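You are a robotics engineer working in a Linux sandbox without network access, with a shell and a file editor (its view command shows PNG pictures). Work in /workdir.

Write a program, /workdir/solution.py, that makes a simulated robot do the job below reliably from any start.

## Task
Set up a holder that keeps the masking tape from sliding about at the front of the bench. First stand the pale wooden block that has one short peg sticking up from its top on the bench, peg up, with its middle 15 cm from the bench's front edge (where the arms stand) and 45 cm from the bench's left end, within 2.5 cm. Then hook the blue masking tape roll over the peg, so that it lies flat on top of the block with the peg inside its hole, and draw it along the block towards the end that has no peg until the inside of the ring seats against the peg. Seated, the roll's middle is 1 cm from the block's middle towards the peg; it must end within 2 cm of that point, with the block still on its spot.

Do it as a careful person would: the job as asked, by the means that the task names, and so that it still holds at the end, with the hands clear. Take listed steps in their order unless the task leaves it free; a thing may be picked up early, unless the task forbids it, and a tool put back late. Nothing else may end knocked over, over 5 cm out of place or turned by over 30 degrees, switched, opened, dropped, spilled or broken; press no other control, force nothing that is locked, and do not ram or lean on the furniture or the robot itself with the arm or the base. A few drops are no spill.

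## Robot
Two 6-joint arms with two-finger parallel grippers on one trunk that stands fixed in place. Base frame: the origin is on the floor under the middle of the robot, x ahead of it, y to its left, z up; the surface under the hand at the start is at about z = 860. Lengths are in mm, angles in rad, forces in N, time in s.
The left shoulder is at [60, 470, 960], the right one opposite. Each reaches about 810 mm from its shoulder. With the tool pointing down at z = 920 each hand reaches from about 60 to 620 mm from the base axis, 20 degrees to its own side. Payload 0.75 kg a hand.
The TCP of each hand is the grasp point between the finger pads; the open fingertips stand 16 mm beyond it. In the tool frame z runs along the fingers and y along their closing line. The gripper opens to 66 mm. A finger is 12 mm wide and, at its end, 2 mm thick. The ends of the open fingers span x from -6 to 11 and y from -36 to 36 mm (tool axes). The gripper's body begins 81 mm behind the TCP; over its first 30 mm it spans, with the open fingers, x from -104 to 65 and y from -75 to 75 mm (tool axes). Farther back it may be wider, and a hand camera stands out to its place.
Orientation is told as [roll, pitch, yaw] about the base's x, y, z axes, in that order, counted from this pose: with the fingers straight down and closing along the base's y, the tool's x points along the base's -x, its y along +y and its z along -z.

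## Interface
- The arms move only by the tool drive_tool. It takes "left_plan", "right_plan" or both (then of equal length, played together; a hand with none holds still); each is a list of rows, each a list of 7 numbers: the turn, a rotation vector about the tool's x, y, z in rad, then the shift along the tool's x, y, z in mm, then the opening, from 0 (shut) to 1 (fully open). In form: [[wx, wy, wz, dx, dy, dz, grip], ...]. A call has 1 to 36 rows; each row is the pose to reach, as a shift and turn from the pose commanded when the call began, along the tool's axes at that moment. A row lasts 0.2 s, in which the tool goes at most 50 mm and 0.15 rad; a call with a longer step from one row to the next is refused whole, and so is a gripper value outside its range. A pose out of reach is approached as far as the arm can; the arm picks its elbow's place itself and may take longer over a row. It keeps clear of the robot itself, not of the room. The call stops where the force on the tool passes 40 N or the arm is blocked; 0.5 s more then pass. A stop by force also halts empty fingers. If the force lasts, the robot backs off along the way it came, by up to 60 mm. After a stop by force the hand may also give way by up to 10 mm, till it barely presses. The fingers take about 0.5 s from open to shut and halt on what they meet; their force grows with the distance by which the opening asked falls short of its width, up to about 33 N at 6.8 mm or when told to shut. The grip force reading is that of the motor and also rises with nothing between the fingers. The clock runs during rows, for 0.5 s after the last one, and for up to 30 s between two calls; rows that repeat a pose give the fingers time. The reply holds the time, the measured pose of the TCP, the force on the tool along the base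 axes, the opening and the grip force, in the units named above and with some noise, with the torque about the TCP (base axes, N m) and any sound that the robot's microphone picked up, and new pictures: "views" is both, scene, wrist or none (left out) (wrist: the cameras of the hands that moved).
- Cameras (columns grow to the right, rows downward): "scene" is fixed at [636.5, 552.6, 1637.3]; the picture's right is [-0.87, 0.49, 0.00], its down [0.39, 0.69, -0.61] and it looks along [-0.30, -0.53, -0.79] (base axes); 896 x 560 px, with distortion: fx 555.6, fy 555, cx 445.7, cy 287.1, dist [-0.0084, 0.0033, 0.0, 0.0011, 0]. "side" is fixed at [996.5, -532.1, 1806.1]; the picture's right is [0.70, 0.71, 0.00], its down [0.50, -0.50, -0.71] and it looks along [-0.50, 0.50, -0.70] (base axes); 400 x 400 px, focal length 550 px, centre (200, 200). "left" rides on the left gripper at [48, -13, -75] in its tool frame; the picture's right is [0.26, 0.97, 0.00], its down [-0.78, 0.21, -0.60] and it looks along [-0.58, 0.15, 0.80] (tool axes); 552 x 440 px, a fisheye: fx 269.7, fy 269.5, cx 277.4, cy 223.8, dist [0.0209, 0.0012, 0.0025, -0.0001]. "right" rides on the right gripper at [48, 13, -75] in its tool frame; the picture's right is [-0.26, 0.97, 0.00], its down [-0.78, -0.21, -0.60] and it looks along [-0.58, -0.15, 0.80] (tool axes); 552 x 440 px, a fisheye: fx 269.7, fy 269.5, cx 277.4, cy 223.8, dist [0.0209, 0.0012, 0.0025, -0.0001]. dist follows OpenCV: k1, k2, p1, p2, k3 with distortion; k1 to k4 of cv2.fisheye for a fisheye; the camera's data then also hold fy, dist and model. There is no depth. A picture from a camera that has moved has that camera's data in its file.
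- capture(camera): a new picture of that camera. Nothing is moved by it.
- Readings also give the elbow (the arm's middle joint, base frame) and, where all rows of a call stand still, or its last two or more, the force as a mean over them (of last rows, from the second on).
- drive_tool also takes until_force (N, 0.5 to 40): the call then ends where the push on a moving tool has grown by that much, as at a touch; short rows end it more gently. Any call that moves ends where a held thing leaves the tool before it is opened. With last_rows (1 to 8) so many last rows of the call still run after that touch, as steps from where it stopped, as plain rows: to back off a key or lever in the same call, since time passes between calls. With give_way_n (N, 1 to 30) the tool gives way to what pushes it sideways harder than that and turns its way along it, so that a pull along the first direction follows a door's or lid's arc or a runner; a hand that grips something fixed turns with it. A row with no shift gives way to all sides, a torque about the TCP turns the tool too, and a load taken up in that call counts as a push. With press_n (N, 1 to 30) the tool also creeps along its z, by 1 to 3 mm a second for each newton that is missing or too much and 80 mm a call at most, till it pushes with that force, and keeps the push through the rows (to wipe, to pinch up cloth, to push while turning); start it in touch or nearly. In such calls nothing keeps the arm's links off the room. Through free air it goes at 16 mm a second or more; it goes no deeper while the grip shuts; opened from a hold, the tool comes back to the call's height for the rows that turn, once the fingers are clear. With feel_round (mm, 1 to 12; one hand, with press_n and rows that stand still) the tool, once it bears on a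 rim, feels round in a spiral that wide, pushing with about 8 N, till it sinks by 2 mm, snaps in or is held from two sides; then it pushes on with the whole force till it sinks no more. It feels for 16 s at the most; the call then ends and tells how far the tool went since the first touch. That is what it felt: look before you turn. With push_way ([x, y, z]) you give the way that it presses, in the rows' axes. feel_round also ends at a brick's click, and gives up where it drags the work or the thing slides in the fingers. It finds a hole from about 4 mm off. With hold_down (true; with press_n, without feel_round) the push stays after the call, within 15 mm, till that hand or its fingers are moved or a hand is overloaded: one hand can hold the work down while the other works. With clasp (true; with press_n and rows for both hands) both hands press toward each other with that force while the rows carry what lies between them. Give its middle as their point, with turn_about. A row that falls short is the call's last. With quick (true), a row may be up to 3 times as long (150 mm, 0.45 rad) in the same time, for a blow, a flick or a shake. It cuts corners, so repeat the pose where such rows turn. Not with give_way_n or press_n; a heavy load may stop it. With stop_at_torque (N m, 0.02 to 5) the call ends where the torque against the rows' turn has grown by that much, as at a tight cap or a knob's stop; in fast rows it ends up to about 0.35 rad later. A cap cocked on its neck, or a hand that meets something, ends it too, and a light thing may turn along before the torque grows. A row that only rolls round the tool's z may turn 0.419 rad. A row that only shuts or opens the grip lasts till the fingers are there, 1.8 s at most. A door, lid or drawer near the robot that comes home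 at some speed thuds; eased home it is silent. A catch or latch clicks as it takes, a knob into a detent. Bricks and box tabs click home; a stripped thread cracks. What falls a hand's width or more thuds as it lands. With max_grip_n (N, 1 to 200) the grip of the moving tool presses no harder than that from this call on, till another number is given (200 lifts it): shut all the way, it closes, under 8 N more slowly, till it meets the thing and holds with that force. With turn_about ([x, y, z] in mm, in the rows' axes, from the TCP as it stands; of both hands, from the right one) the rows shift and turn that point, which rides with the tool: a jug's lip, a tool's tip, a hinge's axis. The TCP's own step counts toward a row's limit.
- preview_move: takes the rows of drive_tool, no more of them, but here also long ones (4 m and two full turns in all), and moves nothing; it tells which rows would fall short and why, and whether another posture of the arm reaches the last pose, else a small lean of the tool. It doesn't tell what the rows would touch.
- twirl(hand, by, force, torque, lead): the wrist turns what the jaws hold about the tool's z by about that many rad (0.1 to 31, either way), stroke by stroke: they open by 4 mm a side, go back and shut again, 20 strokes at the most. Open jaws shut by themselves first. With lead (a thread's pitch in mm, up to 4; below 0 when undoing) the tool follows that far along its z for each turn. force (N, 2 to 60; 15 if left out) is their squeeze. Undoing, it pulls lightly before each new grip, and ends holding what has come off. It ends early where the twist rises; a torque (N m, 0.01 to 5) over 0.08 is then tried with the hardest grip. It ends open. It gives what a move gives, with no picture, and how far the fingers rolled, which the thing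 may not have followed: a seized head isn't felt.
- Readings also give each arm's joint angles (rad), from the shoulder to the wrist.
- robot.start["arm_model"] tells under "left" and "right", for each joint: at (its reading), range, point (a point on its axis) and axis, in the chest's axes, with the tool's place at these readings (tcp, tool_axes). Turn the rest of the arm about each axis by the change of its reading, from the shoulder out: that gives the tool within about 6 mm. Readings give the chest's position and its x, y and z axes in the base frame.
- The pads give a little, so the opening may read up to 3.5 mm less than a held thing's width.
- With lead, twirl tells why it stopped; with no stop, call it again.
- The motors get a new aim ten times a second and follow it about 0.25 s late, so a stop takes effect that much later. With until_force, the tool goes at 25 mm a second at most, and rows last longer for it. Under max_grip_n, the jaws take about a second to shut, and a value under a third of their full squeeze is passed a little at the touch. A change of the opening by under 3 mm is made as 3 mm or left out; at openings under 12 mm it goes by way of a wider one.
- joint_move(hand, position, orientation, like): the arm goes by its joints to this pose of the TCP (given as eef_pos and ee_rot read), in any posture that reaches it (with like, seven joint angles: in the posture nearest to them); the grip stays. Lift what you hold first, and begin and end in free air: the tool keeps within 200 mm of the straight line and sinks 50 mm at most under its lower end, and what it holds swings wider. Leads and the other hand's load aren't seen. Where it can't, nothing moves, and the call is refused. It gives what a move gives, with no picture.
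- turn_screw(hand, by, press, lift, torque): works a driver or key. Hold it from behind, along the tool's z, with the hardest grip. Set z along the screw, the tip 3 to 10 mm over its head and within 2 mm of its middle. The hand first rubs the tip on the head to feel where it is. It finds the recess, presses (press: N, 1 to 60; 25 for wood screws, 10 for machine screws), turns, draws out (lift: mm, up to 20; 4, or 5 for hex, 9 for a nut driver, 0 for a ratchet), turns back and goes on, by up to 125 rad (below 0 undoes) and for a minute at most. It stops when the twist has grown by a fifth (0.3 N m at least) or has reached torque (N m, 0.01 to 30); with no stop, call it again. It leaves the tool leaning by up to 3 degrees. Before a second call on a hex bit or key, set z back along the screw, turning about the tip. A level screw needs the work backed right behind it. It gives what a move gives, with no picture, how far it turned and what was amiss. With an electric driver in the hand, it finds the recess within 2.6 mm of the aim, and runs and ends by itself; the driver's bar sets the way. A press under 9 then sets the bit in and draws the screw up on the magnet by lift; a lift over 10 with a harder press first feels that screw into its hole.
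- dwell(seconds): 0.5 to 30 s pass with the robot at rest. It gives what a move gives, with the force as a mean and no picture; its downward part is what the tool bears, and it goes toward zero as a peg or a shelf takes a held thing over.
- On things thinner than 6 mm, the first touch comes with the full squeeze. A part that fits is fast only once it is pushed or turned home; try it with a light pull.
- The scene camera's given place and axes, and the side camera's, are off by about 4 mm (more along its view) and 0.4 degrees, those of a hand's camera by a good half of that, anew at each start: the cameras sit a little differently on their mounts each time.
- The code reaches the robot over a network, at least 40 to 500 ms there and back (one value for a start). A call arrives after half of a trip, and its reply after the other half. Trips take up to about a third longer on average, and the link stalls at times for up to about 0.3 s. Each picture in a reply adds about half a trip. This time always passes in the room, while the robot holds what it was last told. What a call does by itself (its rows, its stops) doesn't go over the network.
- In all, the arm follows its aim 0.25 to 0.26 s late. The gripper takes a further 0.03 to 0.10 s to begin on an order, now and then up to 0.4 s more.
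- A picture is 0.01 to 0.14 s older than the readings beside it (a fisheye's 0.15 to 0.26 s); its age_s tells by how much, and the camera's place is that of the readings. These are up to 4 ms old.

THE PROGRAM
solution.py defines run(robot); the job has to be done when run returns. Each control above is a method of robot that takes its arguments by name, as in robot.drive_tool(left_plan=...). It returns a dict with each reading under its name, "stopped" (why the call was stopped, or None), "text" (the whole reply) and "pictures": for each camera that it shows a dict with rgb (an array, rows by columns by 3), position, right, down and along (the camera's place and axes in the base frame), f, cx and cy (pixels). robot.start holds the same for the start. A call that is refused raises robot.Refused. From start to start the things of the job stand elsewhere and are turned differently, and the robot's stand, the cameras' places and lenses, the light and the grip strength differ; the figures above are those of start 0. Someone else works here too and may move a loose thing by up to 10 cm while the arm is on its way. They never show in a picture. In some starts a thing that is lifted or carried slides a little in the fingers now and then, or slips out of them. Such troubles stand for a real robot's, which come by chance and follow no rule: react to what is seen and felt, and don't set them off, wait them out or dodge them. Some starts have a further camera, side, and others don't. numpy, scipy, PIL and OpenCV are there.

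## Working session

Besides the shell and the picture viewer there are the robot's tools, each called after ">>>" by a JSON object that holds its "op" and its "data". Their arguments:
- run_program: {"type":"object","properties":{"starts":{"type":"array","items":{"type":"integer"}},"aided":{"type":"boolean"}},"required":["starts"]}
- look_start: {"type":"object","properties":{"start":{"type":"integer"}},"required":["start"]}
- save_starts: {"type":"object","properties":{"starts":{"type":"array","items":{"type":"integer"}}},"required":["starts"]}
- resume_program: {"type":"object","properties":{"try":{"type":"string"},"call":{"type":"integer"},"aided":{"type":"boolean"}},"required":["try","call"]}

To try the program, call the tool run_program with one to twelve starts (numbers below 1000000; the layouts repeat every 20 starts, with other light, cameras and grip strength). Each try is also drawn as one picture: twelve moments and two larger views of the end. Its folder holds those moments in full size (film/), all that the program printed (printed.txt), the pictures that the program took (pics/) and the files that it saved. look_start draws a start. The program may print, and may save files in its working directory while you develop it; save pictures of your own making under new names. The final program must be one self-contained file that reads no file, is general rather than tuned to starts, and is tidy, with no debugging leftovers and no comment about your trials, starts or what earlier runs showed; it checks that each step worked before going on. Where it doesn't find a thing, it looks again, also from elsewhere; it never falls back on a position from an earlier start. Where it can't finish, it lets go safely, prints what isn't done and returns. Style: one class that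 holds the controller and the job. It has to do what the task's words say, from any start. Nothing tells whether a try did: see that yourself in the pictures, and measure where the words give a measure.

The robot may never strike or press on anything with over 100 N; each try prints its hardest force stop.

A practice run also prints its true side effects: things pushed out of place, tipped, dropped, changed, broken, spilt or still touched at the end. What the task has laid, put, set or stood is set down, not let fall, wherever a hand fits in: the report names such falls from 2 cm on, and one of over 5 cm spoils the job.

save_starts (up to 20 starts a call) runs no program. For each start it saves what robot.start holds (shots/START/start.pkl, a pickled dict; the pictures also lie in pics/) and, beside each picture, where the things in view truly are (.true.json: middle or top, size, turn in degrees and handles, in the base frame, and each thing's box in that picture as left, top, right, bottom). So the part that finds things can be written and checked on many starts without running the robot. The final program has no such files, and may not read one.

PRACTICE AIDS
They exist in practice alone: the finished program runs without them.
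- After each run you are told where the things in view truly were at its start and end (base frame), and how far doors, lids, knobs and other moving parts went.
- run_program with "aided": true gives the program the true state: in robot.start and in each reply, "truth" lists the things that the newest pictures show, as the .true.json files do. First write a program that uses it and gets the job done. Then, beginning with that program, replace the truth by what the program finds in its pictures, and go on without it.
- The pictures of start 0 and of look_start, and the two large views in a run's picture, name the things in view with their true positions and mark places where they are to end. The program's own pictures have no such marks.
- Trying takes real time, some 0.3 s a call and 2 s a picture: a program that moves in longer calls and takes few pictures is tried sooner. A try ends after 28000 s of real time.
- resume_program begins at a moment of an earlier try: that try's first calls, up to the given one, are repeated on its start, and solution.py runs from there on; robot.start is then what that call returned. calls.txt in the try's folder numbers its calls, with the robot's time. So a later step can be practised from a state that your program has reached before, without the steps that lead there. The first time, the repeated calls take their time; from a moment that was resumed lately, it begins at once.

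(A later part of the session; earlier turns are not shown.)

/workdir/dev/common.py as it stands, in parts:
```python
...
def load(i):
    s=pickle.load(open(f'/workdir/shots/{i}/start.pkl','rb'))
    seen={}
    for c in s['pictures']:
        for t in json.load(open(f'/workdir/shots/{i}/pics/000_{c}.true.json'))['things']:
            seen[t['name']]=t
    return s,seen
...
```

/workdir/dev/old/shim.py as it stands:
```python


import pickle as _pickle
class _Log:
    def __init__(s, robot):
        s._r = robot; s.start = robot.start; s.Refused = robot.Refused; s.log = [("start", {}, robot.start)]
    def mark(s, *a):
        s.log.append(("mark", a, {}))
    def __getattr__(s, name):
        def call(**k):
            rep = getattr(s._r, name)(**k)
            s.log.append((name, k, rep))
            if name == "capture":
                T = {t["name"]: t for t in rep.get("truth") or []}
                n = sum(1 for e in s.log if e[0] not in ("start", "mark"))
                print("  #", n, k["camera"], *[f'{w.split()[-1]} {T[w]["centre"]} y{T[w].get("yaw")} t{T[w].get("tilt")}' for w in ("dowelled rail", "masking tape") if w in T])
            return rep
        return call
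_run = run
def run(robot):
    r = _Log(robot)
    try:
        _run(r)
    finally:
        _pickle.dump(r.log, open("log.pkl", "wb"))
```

```bash
cd /workdir; cat dev/job.py; cat dev/shim.py
```

```text
class TapeHolder:
    """Works one hand at a time. A step that goes wrong raises RuntimeError and is begun afresh."""

    def __init__(self, robot):
        self.robot = robot
        self.reading = dict(robot.start)
        self.fixed_cameras = [name for name in ("scene", "side") if name in robot.start["pictures"]]
        self.hand = "left"
        self.opening = FULL_GAP
        self.aim = {hand: self.read_axes(hand) for hand in SIDES}  # as last commanded
        self.lean = dict.fromkeys(SIDES, np.eye(3))  # how the hand's readings tilt what is level
        self.load = None  # the held thing's name, and its foot and axes in the tool's frame
        self.origin = None  # where the held thing was picked up
        self.spot = self.block = None
        self.to_do = "the block is not on its spot, and the roll is not hooked on"

    # Readings

    def read_axes(self, hand):
        return Rotation.from_euler("xyz", self.reading[hand + "_ee_rot"]).as_matrix() @ FINGERS_DOWN

    @property
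    def tcp(self):
        return np.array(self.reading[self.hand + "_eef_pos"])

    @property
    def axes(self):
        return self.lean[self.hand].T @ self.read_axes(self.hand)

    @property
    def gap(self):
        return self.reading[self.hand + "_finger_gap"]

    @property
    def load_pose(self):
        _, foot, axes = self.load
        return pose_from(self.tcp + self.axes @ foot, self.axes @ axes)

    def note_load(self, thing, pose):
        self.load = thing, self.axes.T @ (pose[:3] - self.tcp), self.axes.T @ axes_of(pose)

    def hold_for(self, pose):
        """The tool's position and axes that put the held thing at this pose."""
        _, foot, axes = self.load
        axes = axes_of(pose) @ axes.T
        return pose[:3] - axes @ foot, axes

    def strain(self, hand, position, axes):
        """The share of the arm's reach or of its wrist's roll that a pose takes, whichever is more."""
        model = self.robot.start["arm_model"][hand]
        shoulder, elbow, wrist = np.array(model["point"])[[1, 3, 5]]
        reach = np.linalg.norm(elbow - shoulder) + np.linalg.norm(wrist - elbow)
        arm = (position - axes[:, 2] * np.linalg.norm(model["tcp"] - wrist)
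               - self.reading["chest position"] - shoulder)
        yaw = np.arctan2(-axes[0, 1], axes[1, 1])
        roll = wrap(yaw - np.arctan2(arm[1], arm[0]))
        return max(np.linalg.norm(arm) / (0.97 * reach), abs(roll) / 2.85)

    def can_reach(self, hand, thing, poses, twist, tilt):
        """Whether the hand can hold the thing at each pose, and a hand's width above it."""
        grips = [grip_pose(thing, raised(pose, height), twist, tilt) for pose in poses for height in (0, 60)]
        return all(self.strain(hand, *grip) < 1 for grip in grips)

    # Moving

    def shift(self, offset, axes=None, step=30.0, rest=0):
        """Move the commanded pose on by offset, and turn it by as much as the tool is off axes."""
        aim = self.aim[self.hand]
        spin = np.zeros(3) if axes is None else Rotation.from_matrix(self.axes.T @ axes).as_rotvec()
        count = min(int(max(np.linalg.norm(offset) / step, np.linalg.norm(spin) / 0.12)) + 1, 36 - rest)
        shares = [*np.arange(1, count + 1) / count, *[1.0] * rest]
        rows = [[*(spin * s).tolist(), *(offset @ aim * s).tolist(), self.opening / FULL_GAP] for s in shares]
        reply = self.robot.drive_tool(**{self.hand + "_plan": rows})
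        self.reading.update(reply)
        self.aim[self.hand] = self.read_axes(self.hand) if reply["stopped"] else aim @ turn(spin)
        if self.load is not None and self.gap < WIDTHS[self.load[0]] / 2:
            thing, self.load = self.load[0], None
            raise RuntimeError(f"the {thing} slipped out of the fingers")
        if reply["stopped"]:
            raise RuntimeError(f"the {self.hand} hand was stopped ({reply['stopped']})")

    def move(self, position, axes, within=2.0, step=30.0):
        """Go to a pose. The soft joints stop short of it, so what is left is commanded again."""
        for _ in range(8):
            angle = Rotation.from_matrix(self.axes.T @ axes).magnitude()
            if np.linalg.norm(position - self.tcp) < within and angle < 0.01 * within:
                return
            self.shift(position - self.tcp, axes, step)
        if np.linalg.norm(position - self.tcp) > within + 6:
            raise RuntimeError(f"the {self.hand} hand did not get to {np.round(position)}")

    def grip(self, opening):
        self.opening = opening
        self.shift(np.zeros(3), rest=2)

    def rise_to(self, z):
        if self.tcp[2] < z:
            self.move(np.array([*self.tcp[:2], z]), self.axes, 5.0, 15.0)

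    def lower(self, position, axes):
        """Go straight down in shrinking steps, to position or till something is in the way."""
        stalled = 0.0
        while (height := self.tcp[2] - position[2]) > 1.0 and stalled < 26:
            drop = min(max(0.5 * height, min(height, 6.0)), 20.0)
            self.shift(position + UP * (height - drop) - self.tcp, axes, 10.0)
            sunk = position[2] + height - self.tcp[2]
            stalled = stalled + drop - sunk if sunk < 0.5 * drop else 0.0

    def park(self):
        """Take the empty hand up and to its side, out of the cameras' way."""
        side = SIDES[self.hand]
        self.rise_to(BENCH_Z + 120)
        self.opening = FULL_GAP
        self.move(np.array([270.0, side * 400, BENCH_Z + 220]), tool_axes(-side * PARK_YAW), 20.0, 45.0)

    # Looking

    def view(self, camera):
        view = study(self.robot.capture(camera=camera)["pictures"][camera])
        if camera not in SIDES:
            return view
        view = without_fingers(view, self.tcp, self.read_axes(camera), self.gap)
        return turned_view(view, self.tcp, self.lean[camera].T)

    def level_on(self, pose):
        """Use a thing that lies flat as the hand's spirit level; returns its corrected pose."""
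        self.lean[self.hand] = self.lean[self.hand] @ lean_of(pose)
        return level_pose(self.tcp + lean_of(pose).T @ (pose[:3] - self.tcp), pose[3])

    def see_load(self):
        """See how the held thing sits in the fingers now; returns the view."""
        view, thing = self.view(self.hand), self.load[0]
        pose = find(view, thing, self.load_pose, 25, TILTED)
        if pose is not None:
            self.note_load(thing, pose)
        elif thing == "roll":
            raise RuntimeError("the roll is not where it should be in the fingers")
        return view

    def see_block_under(self, view, roll, block):
        block = find(without_roll(view, roll), "block", block, 30, NEARLY_LEVEL, 0.45)
        if block is None:
            raise RuntimeError("the block is not under the roll")
        return block

    def see_holder(self, block, roll):
        """Poses of the block and of the roll that lies on it."""
        view = self.view(self.hand)
        roll = find(view, "roll", roll, 25, NEARLY_LEVEL)
        if roll is None:
            raise RuntimeError("the roll is not on the block")
        return self.see_block_under(view, roll, block), roll

    def locate(self, thing, roll=None):
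        """Find a thing with the fixed cameras or else with the hands', looking past the roll."""
        def seen_by(camera, near, radius, freedom):
            view = self.view(camera)
            view = view if roll is None else without_roll(view, roll)
            return view, find(view, thing, level_pose([*near, BENCH_Z]), radius, freedom)

        for camera in self.fixed_cameras:
            view, pose = seen_by(camera, (420, 50), 450, ANYHOW if thing == "roll" else LEVEL)
            if pose is not None and lies_flat(pose):
                z = BENCH_Z if on_bench(pose) else BENCH_Z + BLOCK_HEIGHT
                sight = pose[:3] - view["position"]
                return level_pose(pose[:3] + sight * (z - pose[2]) / sight[2], pose[3])
            if pose is not None:
                return pose
        for hand in sorted(SIDES, reverse=thing == "block"):
            self.hand = hand
            for x, y in ((320, 330), (320, 110), (420, 150), (450, 330)):
                self.move(np.array([x, SIDES[hand] * y, BENCH_Z + 220]), tool_axes(0), 15.0)
                _, pose = seen_by(hand, self.tcp[:2] + [60, 0], 220, NEARLY_LEVEL)
                if pose is not None:
                    pose = self.level_on(pose) if lies_flat(pose) else pose
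                    break
            self.park()
            if pose is not None:
                return pose
        raise RuntimeError(f"the {thing} is nowhere to be seen")

    def views_about(self, roll):
        """Views aligned on the roll, each with the most that its yaw may be off: fixed ones first."""
        for camera in self.fixed_cameras:
            yield aligned_on_roll(self.view(camera), roll, LEVEL), 0.0
        self.hand = "left"
        for offset in ([-40, 130, 200], [-110, 60, 220], [-40, 220, 220]):
            self.move(roll[:3] + offset, tool_axes(-0.25, 0.1), 15.0)
            yield aligned_on_roll(self.view("left"), roll, NEARLY_LEVEL), 0.16

    def find_spot(self, roll):
        """The block's pose at its spot: along the front edge, with the peg to the right."""
        front, spans = None, []
        for count, (view, leeway) in enumerate(self.views_about(roll), 1):
            if view is not None and front is None:
                front = find_bench_edge(view, (300, 50), 300, 200, np.pi, 0.16)
            if view is not None and front is not None:
                end = find_bench_edge(view, (front[0] + 200, 500), 190, 300, front[3] - np.pi / 2, leeway)
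                spans += [] if end is None else [-inward(end, roll[:3])[0]]
            if count >= len(self.fixed_cameras) and spans and (np.ptp(spans) < 15 or len(spans) > 2):
                self.park()
                along = inward(front, roll[:3])[1] + FROM_LEFT - np.median(spans)
                return level_pose(outward(front, [-FROM_FRONT, along, 0]), wrap(front[3] + np.pi / 2))
        raise RuntimeError("the bench's front edge or left end is nowhere to be seen")

    # Handling

    def take(self, thing, surveyed, twist, tilt):
        """Grip a thing; returns how the hand's sight of it differs from the surveyed pose."""
        self.opening = OPENINGS[thing]
        pose, drift = surveyed, np.inf
        for height, leeway in ((120, 45), (58, 15), (58, 15), (58, 15)):
            position, axes = grip_pose(thing, pose, twist, tilt)
            self.move(position + UP * height, axes, 8.0 if height > 100 else 3.0)
            freedom = NEARLY_LEVEL if lies_flat(surveyed) else TILTED
            seen = find(self.view(self.hand), thing, pose, 130, freedom, 0.55)
            if seen is None:
                raise RuntimeError(f"the {self.hand} hand does not see the {thing}")
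            seen = self.level_on(seen) if lies_flat(surveyed) else seen
            pose, drift = seen, flat(seen - pose)
            if drift > leeway:
                raise RuntimeError(f"the {thing} has been moved")
            if height < 100 and drift < 4:
                break
        position, axes = grip_pose(thing, pose, twist, tilt)
        self.lower(position, axes)
        if self.tcp[2] > position[2] + 5:
            raise RuntimeError(f"something keeps the fingers from the {thing}")
        self.grip(0.0)
        if abs(self.gap - WIDTHS[thing]) > 4:
            raise RuntimeError(f"the fingers missed the {thing}")
        self.origin = pose
        self.note_load(thing, pose)
        self.see_load()
        return np.array([*(pose[:3] - surveyed[:3]), wrap(pose[3] - surveyed[3]), 0, 0])

    def take_roll(self, roll, goal):
        """Grip the roll's wall where the fingers are clear of the block, in reach of the goal too."""
        self.hand = "left"
        for yaw in np.radians([-150, -120, -180, -90, -60, -30]):
            pose = np.array([*roll[:3], yaw, *roll[4:]])
            fingers = outward(pose, np.linspace([0, -22, 0], [0, -74, 0], 5))
            if on_bench(roll):
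                clear = min(clearance(self.block, point) for point in fingers) > 18
            else:
                clear = min(flat(inward(self.block, point) - [PEG_OFFSET, 0, 0]) for point in fingers) > 30
            for tilt in TILTS:
                if clear and self.can_reach("left", "roll", [pose, goal], 0.0, tilt):
                    return self.take("roll", pose, 0.0, tilt)
        raise RuntimeError("the roll is out of reach")

    def carry(self, pose):
        """Lift the held thing to the height of this pose, and then bring it there."""
        self.rise_to(self.tcp[2] + pose[2] - self.load_pose[2])
        self.see_load()
        self.move(*self.hold_for(pose), 5.0, 20.0)

    def set_down(self, pose):
        """Lower the held thing to this pose and on, till it sinks no more."""
        position, axes = self.hold_for(pose)
        self.lower(position + UP * 4, axes)
        stalled = 0.0
        while stalled < 7 and self.tcp[2] > position[2] - 20:
            before = self.tcp[2]
            self.shift(-3 * UP)
            sunk = before - self.tcp[2]
            stalled = stalled + 3 - sunk if sunk < 1.5 else 0.0
        self.shift(UP * stalled)

    def put_on_bench(self, pose, height):
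        self.carry(raised(pose, height))
        self.see_load()
        self.set_down(pose)
        self.see_load()
        if self.load_pose[2] > pose[2] + 10 or not lies_flat(self.load_pose):
            raise RuntimeError(f"something lies under the {self.load[0]}")
        self.let_go()

    def let_go(self):
        opening = FULL_GAP if self.load is None else OPENINGS[self.load[0]]
        self.load = None
        self.grip(opening)
        self.park()

    def recover(self):
        """Put a held thing back, or else down where it is, and clear the hand away."""
        for put_back in (True, False, False):
            try:
                if self.load is not None:
                    if put_back:
                        height = CARRY_HEIGHT if self.load[0] == "block" else BLOCK_HEIGHT + OVER_PEG
                        self.carry(raised(self.origin, height))
                    self.set_down(self.origin if put_back else
                                  level_pose([*self.load_pose[:2], BENCH_Z], self.load_pose[3]))
                return self.let_go()
            except (RuntimeError, self.robot.Refused) as trouble:
                print(f"While clearing the hand away: {trouble}.")

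    # The job

    def plan_block_move(self, roll):
        """(hand, twist, tilt, stop) to bring the block farthest towards its spot, or None."""
        way = self.spot - self.block
        way[3] = np.clip(wrap(way[3]), -0.8, 0.8)
        for share in np.linspace(1, 0.2, 17):
            path = [self.block + part * way for part in np.linspace(0, share, 8)]
            room = [room_to_handle(pose, roll) for pose in path]
            # The longer the way, the less exactly the block comes down.
            if min(room) < 2 or room[-1] < 5 + 0.08 * share * flat(way):
                continue
            for tilt in TILTS:
                for hand, twist in (("right", 0.0), ("left", np.pi), ("right", np.pi), ("left", 0.0)):
                    if self.can_reach(hand, "block", path, twist, tilt):
                        return hand, twist, tilt, path[-1]
        return None

    def move_block(self, roll):
        plan = self.plan_block_move(roll)
        if plan is not None:
            self.hand, twist, tilt, stop = plan
            self.put_on_bench(stop + self.take("block", self.block, twist, tilt), CARRY_HEIGHT)
        elif min(room_to_handle(pose, roll) for pose in np.linspace(self.block, self.spot, 8)) < 30:
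            self.move_roll_aside(roll)
        else:
            raise RuntimeError("the block is out of reach")

    def move_roll_aside(self, roll):
        left = min(inward(self.spot, self.block[:3])[0], 0) - 210
        aside = level_pose(outward(self.spot, [left, -30, 0]), np.radians(-150))
        self.put_on_bench(aside + self.take_roll(roll, aside), BLOCK_HEIGHT + OVER_PEG)

    def hook_roll(self, roll):
        """Lay the roll on the block round the peg; returns both poses as the hand sees them."""
        block = self.block + self.take_roll(roll, on_block(self.block, LANDING))
        self.carry(raised(on_block(block, LANDING), OVER_PEG))
        for _ in range(5):
            block = self.see_block_under(self.see_load(), self.load_pose, block)
            landing = on_block(block, LANDING)
            if flat(self.load_pose - landing) < 5 and flat(self.load_pose[4:] - landing[4:]) < 0.06:
                break
            self.move(*self.hold_for(raised(landing, OVER_PEG - 4)), 2.5)
        else:
            raise RuntimeError("the roll does not line up with the peg")
        self.set_down(landing)
        block = self.see_block_under(self.see_load(), self.load_pose, block)
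        roll = self.load_pose
        if not is_hooked(block, roll, 10):
            raise RuntimeError("the roll has not come down round the peg")
        self.load = None
        self.grip(WIDTHS["roll"] + 10)
        return block, roll

    def draw_roll(self, block, roll):
        """Draw the loose roll along with the finger in its hole, till it meets the peg."""
        axes, start, last_play = self.axes, block, np.inf
        for _ in range(10):
            block, roll = self.see_holder(block, roll)
            play = play_at_peg(block, roll)
            behind_peg = inward(block, roll[:3])[0] < SEAT + 5
            if behind_peg and (play < 0.8 or play < 3 and play > last_play - 0.5):
                break
            if flat(block - start) > 12:
                raise RuntimeError("the block slides along with the roll")
            along = inward(block, self.tcp)[0] - (min(play + 1.5, 8.0) if behind_peg else 8.0)
            self.move(outward(block, [along, 0, BLOCK_HEIGHT + 28]), axes, 1.5, 3.0)
            last_play = play
        else:
            raise RuntimeError("the roll does not come up to the peg")
        self.move(self.tcp + heading(block[3]) * 5, axes)
        self.grip(40.0)
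        self.rise_to(self.tcp[2] + 50)
        block, roll = self.see_holder(block, roll)
        if not is_hooked(block, roll, 7) or play_at_peg(block, roll) > 4:
            raise RuntimeError("the roll has not stayed seated")
        self.park()

    def holder_is_on_spot(self):
        """With the hands away, see that the seated roll is where it belongs."""
        seat = on_block(self.spot, SEAT)
        for camera in self.fixed_cameras:
            roll = find(self.view(camera), "roll", seat, 150, LEVEL)
            if roll is not None:
                return flat(roll - seat) < 20
        return flat(self.locate("roll") - seat) < 30

    def advance(self, tolerance):
        """Look at the bench and do the next step; True once the job is done."""
        for hand in SIDES:
            self.hand = hand
            self.park()
        roll = self.locate("roll")
        if self.spot is None:
            self.spot = self.find_spot(roll)
        if on_bench(roll) or self.block is None:
            self.block = self.locate("block", roll)
        on_spot = flat(self.block - self.spot) < tolerance and abs(wrap(self.block - self.spot)[3]) < 0.2
        self.to_do = ("the roll is not seated against the peg" if on_spot else
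                      "the block is not on its spot, and the roll is not hooked on")
        if not on_bench(roll):
            self.move_roll_aside(roll)
        elif not on_spot:
            self.move_block(roll)
        else:
            self.draw_roll(*self.hook_roll(roll))
            self.to_do = "the block has not stayed on its spot"
            return self.holder_is_on_spot()
        return False

    def run(self):
        for attempt in range(14):
            try:
                if self.advance(tolerance=min(7 + attempt, 14)):
                    print("Done: the block is on its spot and the roll is seated against the peg.")
                    return
            except (RuntimeError, self.robot.Refused) as trouble:
                print(f"Looking again, as {trouble}.")
                self.recover()
        print(f"Not done: {self.to_do}.")


def run(robot):
    TapeHolder(robot).run()


# ---- development logging, not part of the final program ----
import pickle as _pickle, builtins as _b
_LOG = []
def _n(): return sum(1 for e in _LOG if e[0] not in ("start", "mark", "note"))
def _say(*a):
    _b.print(*a); _LOG.append(("note", a, {}))
class _Log:
    def __init__(s, robot):
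        s._r = robot; s.start = robot.start; s.Refused = robot.Refused; _LOG.append(("start", {}, robot.start))
    def __getattr__(s, name):
        def call(**k):
            rep = getattr(s._r, name)(**k)
            _LOG.append((name, k, rep))
            if rep.get("stopped"): _say("  #", _n(), "STOPPED", rep["stopped"])
            if name == "capture":
                T = {t["name"]: t for t in rep.get("truth") or []}
                _say("  #", _n(), k["camera"], *[f'{w.split()[-1]} {[round(c) for c in T[w]["centre"]]} y{T[w].get("yaw")} t{T[w].get("tilt")}' for w in ("dowelled rail", "masking tape") if w in T], *([f'PEG {T["dowel peg"]["now"]}'] if T.get("dowel peg", {}).get("now", 0) > 0.3 else []))
            return rep
        return call
_fit = fit_shape
def fit_shape(view, edges_of, guess, slack, reaches):
    out = _fit(view, edges_of, guess, slack, reaches)
    name = {block_edges: "block", roll_edges: "roll"}.get(edges_of, "edge")
    _LOG.append(("mark", (name, out, guess, slack, {k: v for k, v in view.items() if k in ("position", "right", "down", "along")}), {}))
    _say(f"      {name} vis {out[1]:.2f} match {out[2]:.2f}", np.round(out[0][:3], 1), np.round(np.degrees(out[0][3:]), 1))
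    return out
def _trace(name):
    f = getattr(TapeHolder, name)
    def g(self, *a, **k):
        _say(f"> {name} #{_n()} {self.hand}", *[np.round(x, 2) if isinstance(x, (np.ndarray, float)) else x for x in a if not isinstance(x, dict)])
        out = f(self, *a, **k)
        if name in ("find_spot", "set_down", "take", "lower"): _say(f"< {name} #{_n()}", out if out is None else np.round(out, 2), "tcp", self.tcp, "gap", self.gap)
        return out
    setattr(TapeHolder, name, g)
np.set_printoptions(suppress=True, linewidth=200)
for _m in ("find_spot", "take", "carry", "set_down", "move_block", "move_roll_aside", "hook_roll", "draw_roll", "recover", "holder_is_on_spot"): _trace(_m)
_run = run
def run(robot):
    try:
        _run(_Log(robot))
    finally:
        _b.print("calls", _n(), "time", [e[2].get("time_s") for e in _LOG if e[2].get("time_s")][-1])
        _pickle.dump(_LOG, open("log.pkl", "wb"))
```

```bash
cd /workdir; cat runs/007_start25/printed.txt | head -150; ls runs/007_start25 runs/007_start25/film; cat dev/pics.py dev/draw.py dev/common.py
```

```text
  # 3 scene rail [389, -258, 880] y-90.0 t0 tape [403, 226, 872] y-117.0 t0
      roll vis 1.00 match 1.00 [402.9 230.2 854. ] [0.  0.1 1.2]
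> find_spot #3 right [405.1  230.63 860.     0.     0.     0.  ]
  # 4 scene rail [389, -258, 880] y-90.0 t0 tape [403, 226, 872] y-117.0 t0
      roll vis 1.00 match 1.00 [405.5 230.6 860. ] [-4.2  0.   0. ]
      edge vis 1.00 match 1.00 [324.6  51.2 860. ] [180.6  -0.    0. ]
  # 5 side rail [389, -258, 880] y-90.0 t0 tape [403, 226, 872] y-117.0 t0
      roll vis 1.00 match 1.00 [400.9 219.8 860. ] [-6.5 -0.   0. ]
  # 7 left rail [389, -258, 880] y-90.0 t0 tape [403, 226, 872] y-117.0 t0
      roll vis 0.27 match 0.97 [411.5 219.8 858.1] [ 0.   0.  -2.9]
      edge vis 1.00 match 1.00 [530.4 452.7 860. ] [89.3  0.   0. ]
< find_spot #8 [475.07   4.9  860.    -1.56   0.     0.  ] tcp [ 277.2  396.  1076.7] gap 66.0
  # 9 scene rail [389, -258, 880] y-90.0 t0 tape [403, 226, 872] y-117.0 t0
      block vis 1.00 match 1.00 [ 396.1 -249.5  860. ] [-89.7   0.    0. ]
> move_block #9 left [405.1  230.63 860.     0.     0.     0.  ]
> take #9 right block [ 396.13 -249.5   860.     -1.57    0.      0.  ] 0.0 0.52
  # 12 right rail [389, -258, 880] y-90.0 t0 tape [403, 226, 872] y-117.0 t0
      block vis 1.00 match 1.00 [ 381.1 -246.4  867.9] [-95.5   3.7   2.6]
  # 14 right rail [389, -258, 880] y-90.0 t0 tape [403, 226, 872] y-117.0 t0
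      block vis 1.00 match 0.99 [ 389.9 -258.5  866.6] [-96.6   0.2   0.5]
  # 16 right rail [389, -258, 880] y-90.0 t0 tape [403, 226, 872] y-117.0 t0
      block vis 1.00 match 0.96 [ 392.2 -259.5  869.4] [-96.4  -0.    0.2]
  # 23 right rail [385, -258, 880] y-89.0 t0 tape [403, 226, 872] y-117.0 t0
      block vis 0.82 match 0.56 [ 386.  -260.6  865.1] [-98.7   5.4   2.9]
< take #23 [-3.59 -9.98  9.39 -0.12  0.    0.  ] tcp [ 391.9 -258.8  899.5] gap 49.4
> carry #23 right [471.48  -5.07 904.39  -1.68   0.     0.  ]
  # 26 right rail [387, -260, 915] y-90.0 t0 tape [403, 226, 872] y-117.0 t0
      block vis 0.73 match 0.34 [ 378.5 -260.4  899.8] [-100.     9.7   11.8]
  # 30 right rail [465, 0, 916] y-91.0 t2 tape [403, 226, 872] y-117.0 t0
      block vis 0.64 match 0.20 [453.   -5.2 906.4] [-114.3   -2.4   -4.2]
> set_down #30 right [471.48  -5.07 869.39  -1.68   0.     0.  ]
< set_down #39 None tcp [472.9  -3.1 898.4] gap 49.4
  # 40 right rail [467, 1, 881] y-91.0 t2 tape [403, 226, 872] y-117.0 t0
      block vis 0.58 match 0.19 [457.4   3.3 867.1] [-117.9   -2.2   -1.8]
  # 46 scene rail [467, 1, 880] y-91.0 t0 tape [403, 226, 872] y-117.0 t0
      roll vis 1.00 match 1.00 [403.  230.2 854.3] [0.  0.  1.3]
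  # 47 scene rail [467, 1, 880] y-91.0 t0 tape [403, 226, 872] y-117.0 t0
      block vis 1.00 match 1.00 [471.1   7.1 860. ] [-90.6   0.    0. ]
> hook_roll #47 right [405.1  230.61 860.     0.     0.     0.  ]
> take #47 left roll [405.1  230.61 860.    -2.62   0.     0.  ] 0.0 0.52
  # 49 left rail [467, 1, 880] y-91.0 t0 tape [403, 226, 872] y-117.0 t0
      roll vis 0.68 match 1.00 [402.6 217.9 860.5] [-150.    -1.9   -1.1]
  # 52 left rail [467, 1, 880] y-91.0 t0 tape [403, 226, 872] y-117.0 t0
      roll vis 0.71 match 1.00 [398.3 220.3 857.9] [-149.8    0.5    0.2]
  # 59 left rail [467, 1, 880] y-91.0 t0 tape [404, 229, 873] y-114.0 t0
      roll vis 0.48 match 1.00 [398.9 220.7 858.4] [-150.     0.8    0.7]
< take #59 [ -6.57 -11.02  -1.61   0.     0.     0.  ] tcp [374.5 260.  880.2] gap 18.1
> carry #59 left [464.32 -33.92 930.39  -3.15   0.     0.  ]
  # 62 left rail [467, 1, 880] y-91.0 t0 tape [404, 229, 944] y-114.0 t1
      roll vis 0.48 match 1.00 [400.  221.3 930.5] [-149.8   -0.2   -0.1]
  # 65 left rail [467, 1, 880] y-91.0 t0 tape [470, -30, 945] y-145.0 t1
      roll vis 0.49 match 0.98 [465.1 -36.2 931. ] [179.3  -0.7   0. ]
      block vis 0.51 match 0.27 [466.7  -3.3 857.9] [-87.9  -0.9   1.5]
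Looking again, as the block is not under the roll.
> recover #65 left
> carry #65 left [398.53 219.58 930.39  -2.61   0.     0.  ]
  # 66 left rail [467, 1, 880] y-91.0 t0 tape [470, -30, 945] y-145.0 t1
      roll vis 0.48 match 0.98 [465.1 -36.2 931. ] [179.2  -0.6  -0. ]
> set_down #68 left [398.53 219.58 858.39  -2.61   0.     0.  ]
< set_down #79 None tcp [372.5 261.2 881.9] gap 22.1
  # 84 scene rail [442, 188, 880] y-108.0 t0 tape [387, 236, 894] y-110.0 t24
      roll vis 1.00 match 1.00 [391.4 238.1 876.6] [  0.   -7.  -22.9]
> move_roll_aside #84 right [391.39 238.06 876.62   0.    -0.12  -0.4 ]
> take #84 left roll [391.39 238.06 876.62  -2.62  -0.12  -0.4 ] 0.0 0.26
  # 87 left rail [442, 188, 880] y-108.0 t0 tape [387, 236, 894] y-110.0 t24
      roll vis 0.53 match 1.00 [387.5 228.6 882. ] [-150.    -7.1  -23.2]
  # 89 left rail [442, 188, 880] y-108.0 t0 tape [387, 236, 894] y-110.0 t24
      roll vis 0.58 match 1.00 [385.8 226.  879.5] [-150.1   -7.5  -23.2]
  # 96 left rail [442, 188, 880] y-108.0 t0 tape [386, 239, 894] y-109.0 t24
      roll vis 0.45 match 1.00 [384.6 227.5 880.9] [-150.3   -8.2  -21.8]
< take #96 [ -5.54 -12.03   2.85  -0.     0.     0.  ] tcp [356.9 269.4 884.2] gap 16.2
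> carry #96 left [437.41 204.8  934.85  -2.62   0.     0.  ]
  # 99 left rail [442, 188, 880] y-108.0 t0 tape [386, 239, 947] y-108.0 t24
      roll vis 0.44 match 1.00 [386.2 227.8 934.8] [-150.1   -7.9  -22.4]
  # 102 left rail [442, 188, 880] y-108.0 t0 tape [440, 211, 949] y-109.0 t1
      roll vis 0.47 match 0.99 [437.  204.4 936. ] [-150.4   -0.2    0.7]
> set_down #102 left [437.41 204.8  862.85  -2.62   0.     0.  ]
  # 109 STOPPED stopped in row 1 (left hand): the force on the tool passed its limit at 40 N (the readings are from after the stop); the commanded pose is now the measured one
Looking again, as the left hand was stopped (stopped in row 1 (left hand): the force on the tool passed its limit at 40 N (the readings are from after the stop); the commanded pose is now the measured one).
> recover #109 left
> carry #109 left [385.85 226.03 951.47  -2.62  -0.13  -0.4 ]
  # 112 left rail [445, 187, 880] y-107.0 t0 tape [445, 210, 974] y-105.0 t12
      roll vis 0.45 match 1.00 [444.  201.9 961.3] [-151.2   -2.7  -11.3]
> set_down #114 left [385.85 226.03 879.47  -2.62  -0.13  -0.4 ]
< set_down #124 None tcp [359.  263.7 881.5] gap 15.8
  # 129 scene rail [445, 187, 880] y-107.0 t0 tape [388, 236, 894] y-104.0 t24
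      roll vis 1.00 match 1.00 [392.6 238.2 876.4] [ -0.   -6.7 -22.5]
> move_roll_aside #129 right [392.58 238.24 876.36  -0.    -0.12  -0.39]
> take #129 left roll [392.58 238.24 876.36  -2.62  -0.12  -0.39] 0.0 0.26
  # 132 left rail [445, 187, 880] y-107.0 t0 tape [388, 236, 894] y-104.0 t24
      roll vis 0.58 match 1.00 [388.3 229.1 880.3] [-150.    -6.7  -22.7]
  # 134 left rail [445, 187, 880] y-107.0 t0 tape [388, 236, 894] y-104.0 t24
      roll vis 0.58 match 1.00 [387.2 226.2 879. ] [-150.1   -7.2  -22.4]
  # 141 left rail [445, 187, 880] y-107.0 t0 tape [387, 238, 894] y-103.0 t24
      roll vis 0.45 match 1.00 [385.9 226.  880.6] [-150.3   -7.8  -21.7]
< take #141 [ -5.4  -12.05   2.66  -0.     0.     0.  ] tcp [356.9 268.  885.9] gap 15.5
> carry #141 left [437.55 204.78 934.66  -2.62   0.     0.  ]
  # 144 left rail [445, 187, 880] y-107.0 t0 tape [386, 237, 947] y-103.0 t23
      roll vis 0.45 match 1.00 [386.1 226.1 934.5] [-150.2   -7.2  -21.9]
  # 147 left rail [445, 187, 880] y-107.0 t0 tape [440, 210, 950] y-103.0 t2
      roll vis 0.48 match 0.99 [436.9 203.3 936.7] [-150.4   -0.4    0.8]
> set_down #147 left [437.55 204.78 862.66  -2.62   0.     0.  ]
  # 152 STOPPED stopped in row 2 (left hand): the force on the tool passed its limit at 40 N (the readings are from after the stop); the commanded pose is now the measured one
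Looking again, as the left hand was stopped (stopped in row 2 (left hand): the force on the tool passed its limit at 40 N (the readings are from after the stop); the commanded pose is now the measured one).
> recover #152 left
> carry #152 left [387.18 226.19 951.02  -2.62  -0.13  -0.39]
  # 155 left rail [446, 187, 880] y-108.0 t0 tape [443, 209, 968] y-103.0 t6
      roll vis 0.45 match 1.00 [441.2 201.7 954.7] [-150.1   -1.1   -6.4]
> set_down #157 left [387.18 226.19 879.02  -2.62  -0.13  -0.39]
< set_down #167 None tcp [361.  266.  883.6] gap 15.4
  # 172 scene rail [446, 187, 880] y-108.0 t0 tape [389, 236, 894] y-103.0 t24
      roll vis 1.00 match 1.00 [394.3 238.7 876.4] [  0.   -6.5 -22.5]
> move_roll_aside #172 right [394.31 238.73 876.43   0.    -0.11  -0.39]
> take #172 left roll [394.31 238.73 876.43  -2.62  -0.11  -0.39] 0.0 0.26
  # 175 left rail [446, 187, 880] y-108.0 t0 tape [389, 236, 894] y-103.0 t24
      roll vis 0.54 match 1.00 [389.9 229.9 880.9] [-150.    -6.9  -22.7]
  # 177 left rail [446, 187, 880] y-108.0 t0 tape [389, 236, 894] y-103.0 t24
      roll vis 0.61 match 1.00 [388.7 226.7 881. ] [-150.2   -7.4  -22.6]
  # 184 left rail [446, 187, 880] y-108.0 t0 tape [389, 238, 894] y-101.0 t24
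      roll vis 0.45 match 1.00 [388.1 226.1 880.5] [-150.3   -7.9  -21.7]
< take #184 [ -5.6  -12.02   4.52  -0.     0.     0.  ] tcp [359.2 268.7 886.7] gap 16.2
> carry #184 left [437.35 204.81 936.52  -2.62   0.     0.  ]
  # 187 left rail [446, 187, 880] y-108.0 t0 tape [389, 239, 947] y-101.0 t24
      roll vis 0.45 match 1.00 [388.3 227.5 935.5] [-150.1   -7.8  -22.1]
  # 190 left rail [446, 187, 880] y-108.0 t0 tape [441, 210, 951] y-101.0 t1
      roll vis 0.47 match 1.00 [437.6 204.  937.9] [-150.4   -0.1    0.4]
> set_down #190 left [437.35 204.81 864.52  -2.62   0.     0.  ]
  # 196 STOPPED stopped in row 1 (left hand): the force on the tool passed its limit at 40 N (the readings are from after the stop); the commanded pose is now the measured one
Looking again, as the left hand was stopped (stopped in row 1 (left hand): the force on the tool passed its limit at 40 N (the readings are from after the stop); the commanded pose is now the measured one).
> recover #196 left
> carry #196 left [388.71 226.72 952.95  -2.62  -0.13  -0.39]
  # 199 left rail [447, 186, 880] y-108.0 t0 tape [444, 209, 970] y-102.0 t5
      roll vis 0.47 match 1.00 [441.9 202.2 957.4] [-150.3   -0.5   -5.3]
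> set_down #203 left [388.71 226.72 880.95  -2.62  -0.13  -0.39]
< set_down #214 None tcp [361.7 266.7 884.1] gap 15.5
  # 219 scene rail [448, 186, 880] y-108.0 t0 tape [391, 237, 894] y-101.0 t24
      roll vis 1.00 match 1.00 [396.3 239.3 877. ] [  0.   -7.  -22.5]
> move_roll_aside #219 right [396.32 239.26 877.01   0.    -0.12  -0.39]
> take #219 left roll [396.32 239.26 877.01  -2.62  -0.12  -0.39] 0.0 0.26
  # 222 left rail [448, 186, 880] y-108.0 t0 tape [391, 237, 894] y-101.0 t24
      roll vis 0.54 match 1.00 [392.1 230.  880.7] [-150.1   -7.2  -22.7]
  # 224 left rail [448, 186, 880] y-108.0 t0 tape [391, 237, 894] y-101.0 t24
      roll vis 0.58 match 1.00 [390.3 226.7 878.7] [-150.1   -7.6  -22.3]
  # 231 left rail [448, 186, 880] y-108.0 t0 tape [391, 239, 894] y-100.0 t24
      roll vis 0.43 match 1.00 [389.4 227.2 880.2] [-150.6   -8.   -21.3]
< take #231 [ -6.   -12.54   1.7   -0.     0.     0.  ] tcp [362.  270.  885.2] gap 17.5
> carry #231 left [436.95 204.29 933.7   -2.62   0.     0.  ]
  # 234 left rail [448, 186, 880] y-108.0 t0 tape [391, 240, 947] y-98.0 t24
      roll vis 0.44 match 1.00 [390.9 228.8 934.7] [-150.6   -8.5  -22.4]
  # 237 left rail [448, 186, 880] y-108.0 t0 tape [441, 211, 948] y-97.0 t1
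runs/007_start25:
calls.txt
film
film.png
log.pkl
pics
printed.txt
solution.py

runs/007_start25/film:
00_0s.png
01_38s.png
02_75s.png
03_120s.png
04_187s.png
05_264s.png
06_354s.png
07_419s.png
08_472s.png
09_524s.png
10_595s.png
11_709s.png
import sys,pickle,cv2,numpy as np; sys.path.insert(0,'/workdir/dev')
import vision as V
from draw import *
L=pickle.load(open(f'/workdir/runs/{sys.argv[1]}/log.pkl','rb'))
want=[int(a) for a in sys.argv[2:]]
ims={};n=0
for name,k,r in L:
    if name not in('start','mark'): n+=1
    if name=='capture':
        p=r['pictures'][k['camera']]; cur=n; view=p; ims[n]=p['rgb'].copy()
        cv2.putText(ims[n],f'{n}',(5,22),0,.7,(255,255,0),2)
    if name=='mark':
        thing,state,pivot=k[:3]
        overlay(V,view,V.block_edges if thing=='block' else V.roll_edges,state,pivot,ims[cur],col=(255,0,0) if thing=='block' else (0,255,0))
sel=[cv2.resize(ims[i],(442,352),interpolation=cv2.INTER_AREA) for i in (want or ims)]
sheet(sel,4,'/tmp/a.png')
import numpy as np, cv2
def overlay(V,view,edges_of,state,pivot,im=None,k=1,col=(255,0,0)):
    if im is None: im=cv2.resize(view['rgb'],None,fx=k,fy=k,interpolation=cv2.INTER_CUBIC)
    spin,lean=V.turn(V.UP*state[3]),V.turn([state[4],state[5],0])
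    pose=lambda p:(p@spin.T+state[:3]-pivot)@lean.T+pivot
    fr=pose(np.vstack([np.zeros(3),np.eye(3)]))
    for e in edges_of((fr[1:]-fr[0])@(view['position']-fr[0])):
        for u in V.project(view,pose(e[0])):
            cv2.circle(im,tuple(int(round(((a+.5)*k-.5)*8)) for a in u),8,col,-1,cv2.LINE_AA,3)
    return im
def sheet(ims,n,path):
    ims=list(ims)
    while len(ims)%n: ims.append(ims[0]*0)
    cv2.imwrite(path,np.vstack([np.hstack(ims[k:k+n]) for k in range(0,len(ims),n)])[:,:,::-1])
import pickle, json, numpy as np, cv2
def load(i):
    s=pickle.load(open(f'/workdir/shots/{i}/start.pkl','rb'))
    seen={}
    for c in s['pictures']:
        for t in json.load(open(f'/workdir/shots/{i}/pics/000_{c}.true.json'))['things']:
            seen[t['name']]=t
    return s,seen
def project(p,X):
    X=np.asarray(X,float)-p['position']
    R=np.array([p['right'],p['down'],p['along']])
    c=X@R.T
    d=p.get('dist'); fy=p.get('fy',p['f'])
    if p.get('model')=='fisheye':
        r=np.hypot(c[...,0],c[...,1])+1e-9; th=np.arctan2(r,c[...,2])
        td=th*(1+d[0]*th**2+d[1]*th**4+d[2]*th**6+d[3]*th**8)
        x,y=c[...,0]*td/r,c[...,1]*td/r
    else:
        x,y=c[...,0]/c[...,2],c[...,1]/c[...,2]
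        if d is not None:
            r2=x*x+y*y; k=1+d[0]*r2+d[1]*r2*r2+d[4]*r2**3
            x,y=x*k+2*d[2]*x*y+d[3]*(r2+2*x*x), y*k+d[2]*(r2+2*y*y)+2*d[3]*x*y
    return np.stack([p['f']*x+p['cx'],fy*y+p['cy']],-1)
def ortho(p,z,x0,x1,y0,y1,res):
    xs=np.arange(x1,x0,-res); ys=np.arange(y1,y0,-res)
    X,Y=np.meshgrid(xs,ys,indexing='ij')
    uv=project(p,np.stack([X,Y,np.full_like(X,z)],-1)).astype(np.float32)
    return cv2.remap(p['rgb'],uv[...,0],uv[...,1],cv2.INTER_CUBIC)
```

```bash
cd /workdir; cat > dev/calls.py <<'EOF'
import sys,pickle,numpy as np
np.set_printoptions(suppress=True,linewidth=220,precision=2)
L=pickle.load(open(f'/workdir/runs/{sys.argv[1]}/log.pkl','rb'))
a,b=int(sys.argv[2]),int(sys.argv[3]); n=0
for name,k,r in L:
    if name in('start','mark','note'):
        if name=='note' and a<=n<=b and len(sys.argv)>4: print(*k)
        continue
    n+=1
    if a<=n<=b:
        if name=='capture': print(n,'capture',k['camera'], r.get('time_s')); continue
        h='left' if 'left_plan' in k or k.get('hand')=='left' else 'right'
        rows=k.get(h+'_plan',[[0]*7])
        print(n,name[:5],h[0],len(rows),np.round(rows[-1],2),'->',r.get(h+'_eef_pos'),r.get(h+'_ee_rot'),r.get(h+'_finger_gap'),np.round(r.get(h+'_joint angles'),2),r.get('time_s'),(r.get('stopped') or '')[:40])
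EOF
python3 dev/calls.py 007_start25 62 84; python3 - <<'EOF'
import pickle
L=pickle.load(open('/workdir/runs/007_start25/log.pkl','rb'))
n=0
for name,k,r in L:
    if name in('start','mark','note'): continue
    n+=1
    if n in (67,68,69): print(n,r['text'])
EOF
```

```text
62 capture left None
63 drive l 14 [ -0.26   0.     0.47 -47.76 258.31 -13.1    0.  ] -> [465.6, 13.4, 965.2] [0.035, 0.564, -3.128] 18.0 [ 0.99  0.71  0.    0.91 -0.48  1.2  -2.05] 73.7 
64 drive l 1 [ 0.01 -0.03  0.01 -9.92  0.66 10.12  0.  ] -> [462.8, 10.8, 952.5] [0.024, 0.534, 3.142] 18.0 [ 0.99  0.74  0.    0.9  -0.46  1.21 -2.06] 74.5 
65 capture left None
66 capture left None
67 drive l 14 [   0.28   -0.     -0.46  -78.79 -246.11  -52.2     0.  ] -> [372.4, 253.7, 943.0] [0.0, 0.513, -2.623] 17.9 [ 0.86  0.08  0.    1.97 -0.58  1.07 -1.48] 78.7 
68 drive l 1 [-0.01  0.01 -0.02  6.87 -3.96 -6.95  0.  ] -> [373.3, 259.0, 951.7] [0.021, 0.517, -2.599] 17.9 [ 0.85  0.05  0.    1.98 -0.58  1.07 -1.48] 79.6 
69 drive l 3 [  0.     0.     0.   -10.91  -0.57  16.78   0.  ] -> [372.4, 260.4, 942.2] [0.047, 0.52, -2.583] 17.9 [ 0.85  0.05  0.    2.01 -0.6   1.02 -1.44] 81.0 
70 drive l 3 [  0.02  -0.     0.02 -10.92   1.16  16.83   0.  ] -> [372.9, 258.6, 925.5] [0.028, 0.527, -2.595] 17.9 [ 0.86  0.09  0.    2.03 -0.63  1.   -1.4 ] 82.4 
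71 drive l 3 [  0.01  -0.01   0.01 -10.46  -0.12  17.05   0.  ] -> [373.9, 256.2, 910.3] [0.028, 0.525, -2.602] 17.5 [ 0.86  0.12  0.    2.04 -0.64  0.96 -1.38] 83.6 
72 drive l 2 [ 0.01 -0.01  0.   -6.54 -2.57 11.21  0.  ] -> [374.2, 254.8, 903.7] [0.04, 0.525, -2.599] 17.9 [ 0.86  0.13  0.    2.06 -0.66  0.92 -1.36] 84.7 
73 drive l 2 [ 0.02 -0.01  0.   -4.48 -3.87  8.64  0.  ] -> [374.1, 255.3, 896.3] [0.037, 0.524, -2.599] 19.2 [ 0.86  0.15  0.    2.06 -0.66  0.91 -1.34] 85.7 
74 drive l 1 [ 0.02 -0.    0.   -2.79 -3.33  5.46  0.  ] -> [373.0, 256.3, 892.3] [0.026, 0.52, -2.602] 20.2 [ 0.86  0.16  0.    2.06 -0.66  0.91 -1.34] 86.6 
75 drive l 1 [ 0.01 -0.    0.   -2.36 -1.81  5.67  0.  ] -> [371.3, 261.4, 882.4] [-0.004, 0.518, -2.613] 22.3 [ 0.85  0.18  0.    2.08 -0.67  0.91 -1.33] 88.0 
76 drive l 1 [ 0.    0.    0.   -1.45  0.19  2.62  0.  ] -> [371.4, 261.5, 882.3] [-0.003, 0.52, -2.613] 22.3 [ 0.85  0.18  0.    2.08 -0.67  0.91 -1.33] 88.9 
77 drive l 1 [ 0.    0.    0.   -1.45  0.19  2.62  0.  ] -> [371.7, 261.5, 882.1] [0.0, 0.523, -2.611] 22.2 [ 0.86  0.18  0.    2.08 -0.68  0.9  -1.32] 89.7 
78 drive l 1 [ 0.    0.    0.   -1.45  0.19  2.62  0.  ] -> [372.5, 261.1, 881.8] [0.007, 0.527, -2.606] 22.1 [ 0.86  0.18  0.    2.08 -0.68  0.9  -1.31] 90.6 
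79 drive l 1 [ 0.    0.    0.    4.05 -0.52 -7.34  0.  ] -> [372.5, 261.2, 881.9] [0.005, 0.527, -2.606] 22.1 [ 0.86  0.18  0.    2.08 -0.68  0.9  -1.31] 91.4 
80 drive l 3 [0.  0.  0.  0.  0.  0.  0.7] -> [370.5, 263.8, 875.6] [-0.021, 0.517, -2.616] 45.8 [ 0.85  0.19  0.    2.08 -0.67  0.9  -1.33] 92.9 
81 drive l 7 [  0.     0.     0.    50.38  -6.48 -91.21   0.7 ] -> [364.4, 271.0, 957.9] [-0.093, 0.497, -2.646] 46.1 [ 0.85  0.05  0.    1.95 -0.55  1.18 -1.55] 94.9 
82 drive l 2 [ -0.06   0.02  -0.03  12.3    7.92 -19.06   0.7 ] -> [369.9, 264.9, 979.5] [-0.028, 0.51, -2.62] 46.1 [ 0.85  0.02  0.    1.92 -0.55  1.19 -1.56] 96.0 
83 drive l 16 [   0.42   -0.41   -1.78   35.24 -166.99  -95.94    1.  ] -> [275.7, 398.6, 1090.1] [-0.009, -0.061, -0.812] 66.0 [ 0.29 -0.46  0.    1.92  0.04  1.64 -0.52] 99.8 
84 capture scene None
67 time_s: 78.7
left_eef_pos: [372.4, 253.7, 943.0]
left_ee_rot: [0.0, 0.513, -2.623]
left_wrist_force: [10.0, -13.6, -1.3]
left_ft_torque: [0.23, 0.27, 0.18]
left_finger_gap: 17.9
left_finger_force: 27.1
left_joint angles: [0.862, 0.077, 0.0, 1.97, -0.583, 1.068, -1.482]
left_elbow: [113.8, 408.1, 1255.0]
right_eef_pos: [266.2, -402.6, 1080.1]
right_ee_rot: [0.089, -0.004, 0.799]
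right_wrist_force: [3.7, 0.5, -1.2]
right_ft_torque: [0.07, -0.05, 0.0]
right_finger_gap: 66.0
right_finger_force: 0.0
right_joint angles: [0.246, -0.44, 0.0, 1.937, 0.077, 1.689, -0.548]
right_elbow: [-12.1, -488.0, 1257.0]
left joints allow a turn about the tool's z of: [1.571, -4.538]
chest position: [-0.1, -0.2, 959.9]
chest axes: [[1.0, 0.0, 0.0], [0.0, 1.0, 0.0], [0.0, 0.0, 1.0]]
68 time_s: 79.6
left_eef_pos: [373.3, 259.0, 951.7]
left_ee_rot: [0.021, 0.517, -2.599]
left_wrist_force: [10.6, -12.1, -4.3]
left_ft_torque: [-0.17, -0.21, -0.2]
left_finger_gap: 17.9
left_finger_force: 26.5
left_joint angles: [0.85, 0.049, 0.0, 1.976, -0.581, 1.073, -1.482]
left_elbow: [109.0, 413.9, 1257.0]
right_eef_pos: [266.2, -402.6, 1080.1]
right_ee_rot: [0.089, -0.004, 0.799]
right_wrist_force: [2.8, 0.2, -0.8]
right_ft_torque: [0.09, -0.05, -0.01]
right_finger_gap: 66.0
right_finger_force: 0.0
right_joint angles: [0.246, -0.44, 0.0, 1.937, 0.077, 1.689, -0.548]
right_elbow: [-12.1, -488.0, 1257.0]
left joints allow a turn about the tool's z of: [1.571, -4.538]
chest position: [-0.1, -0.2, 959.9]
chest axes: [[1.0, 0.0, 0.0], [0.0, 1.0, 0.0], [0.0, 0.0, 1.0]]
69 time_s: 81.0
left_eef_pos: [372.4, 260.4, 942.2]
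left_ee_rot: [0.047, 0.52, -2.583]
left_wrist_force: [1.9, -1.5, 3.5]
left_ft_torque: [-0.04, 0.15, 0.02]
left_finger_gap: 17.9
left_finger_force: 26.5
left_joint angles: [0.85, 0.047, 0.0, 2.014, -0.6, 1.023, -1.442]
left_elbow: [109.0, 414.7, 1256.9]
right_eef_pos: [266.1, -402.6, 1080.2]
right_ee_rot: [0.089, -0.004, 0.799]
right_wrist_force: [2.5, 0.7, 0.2]
right_ft_torque: [0.0, 0.13, 0.01]
right_finger_gap: 66.0
right_finger_force: 0.1
right_joint angles: [0.246, -0.44, 0.0, 1.937, 0.077, 1.689, -0.548]
right_elbow: [-12.1, -488.0, 1257.0]
left joints allow a turn about the tool's z of: [1.571, -4.363]
chest position: [-0.1, -0.2, 959.9]
chest axes: [[1.0, 0.0, 0.0], [0.0, 1.0, 0.0], [0.0, 0.0, 1.0]]
```

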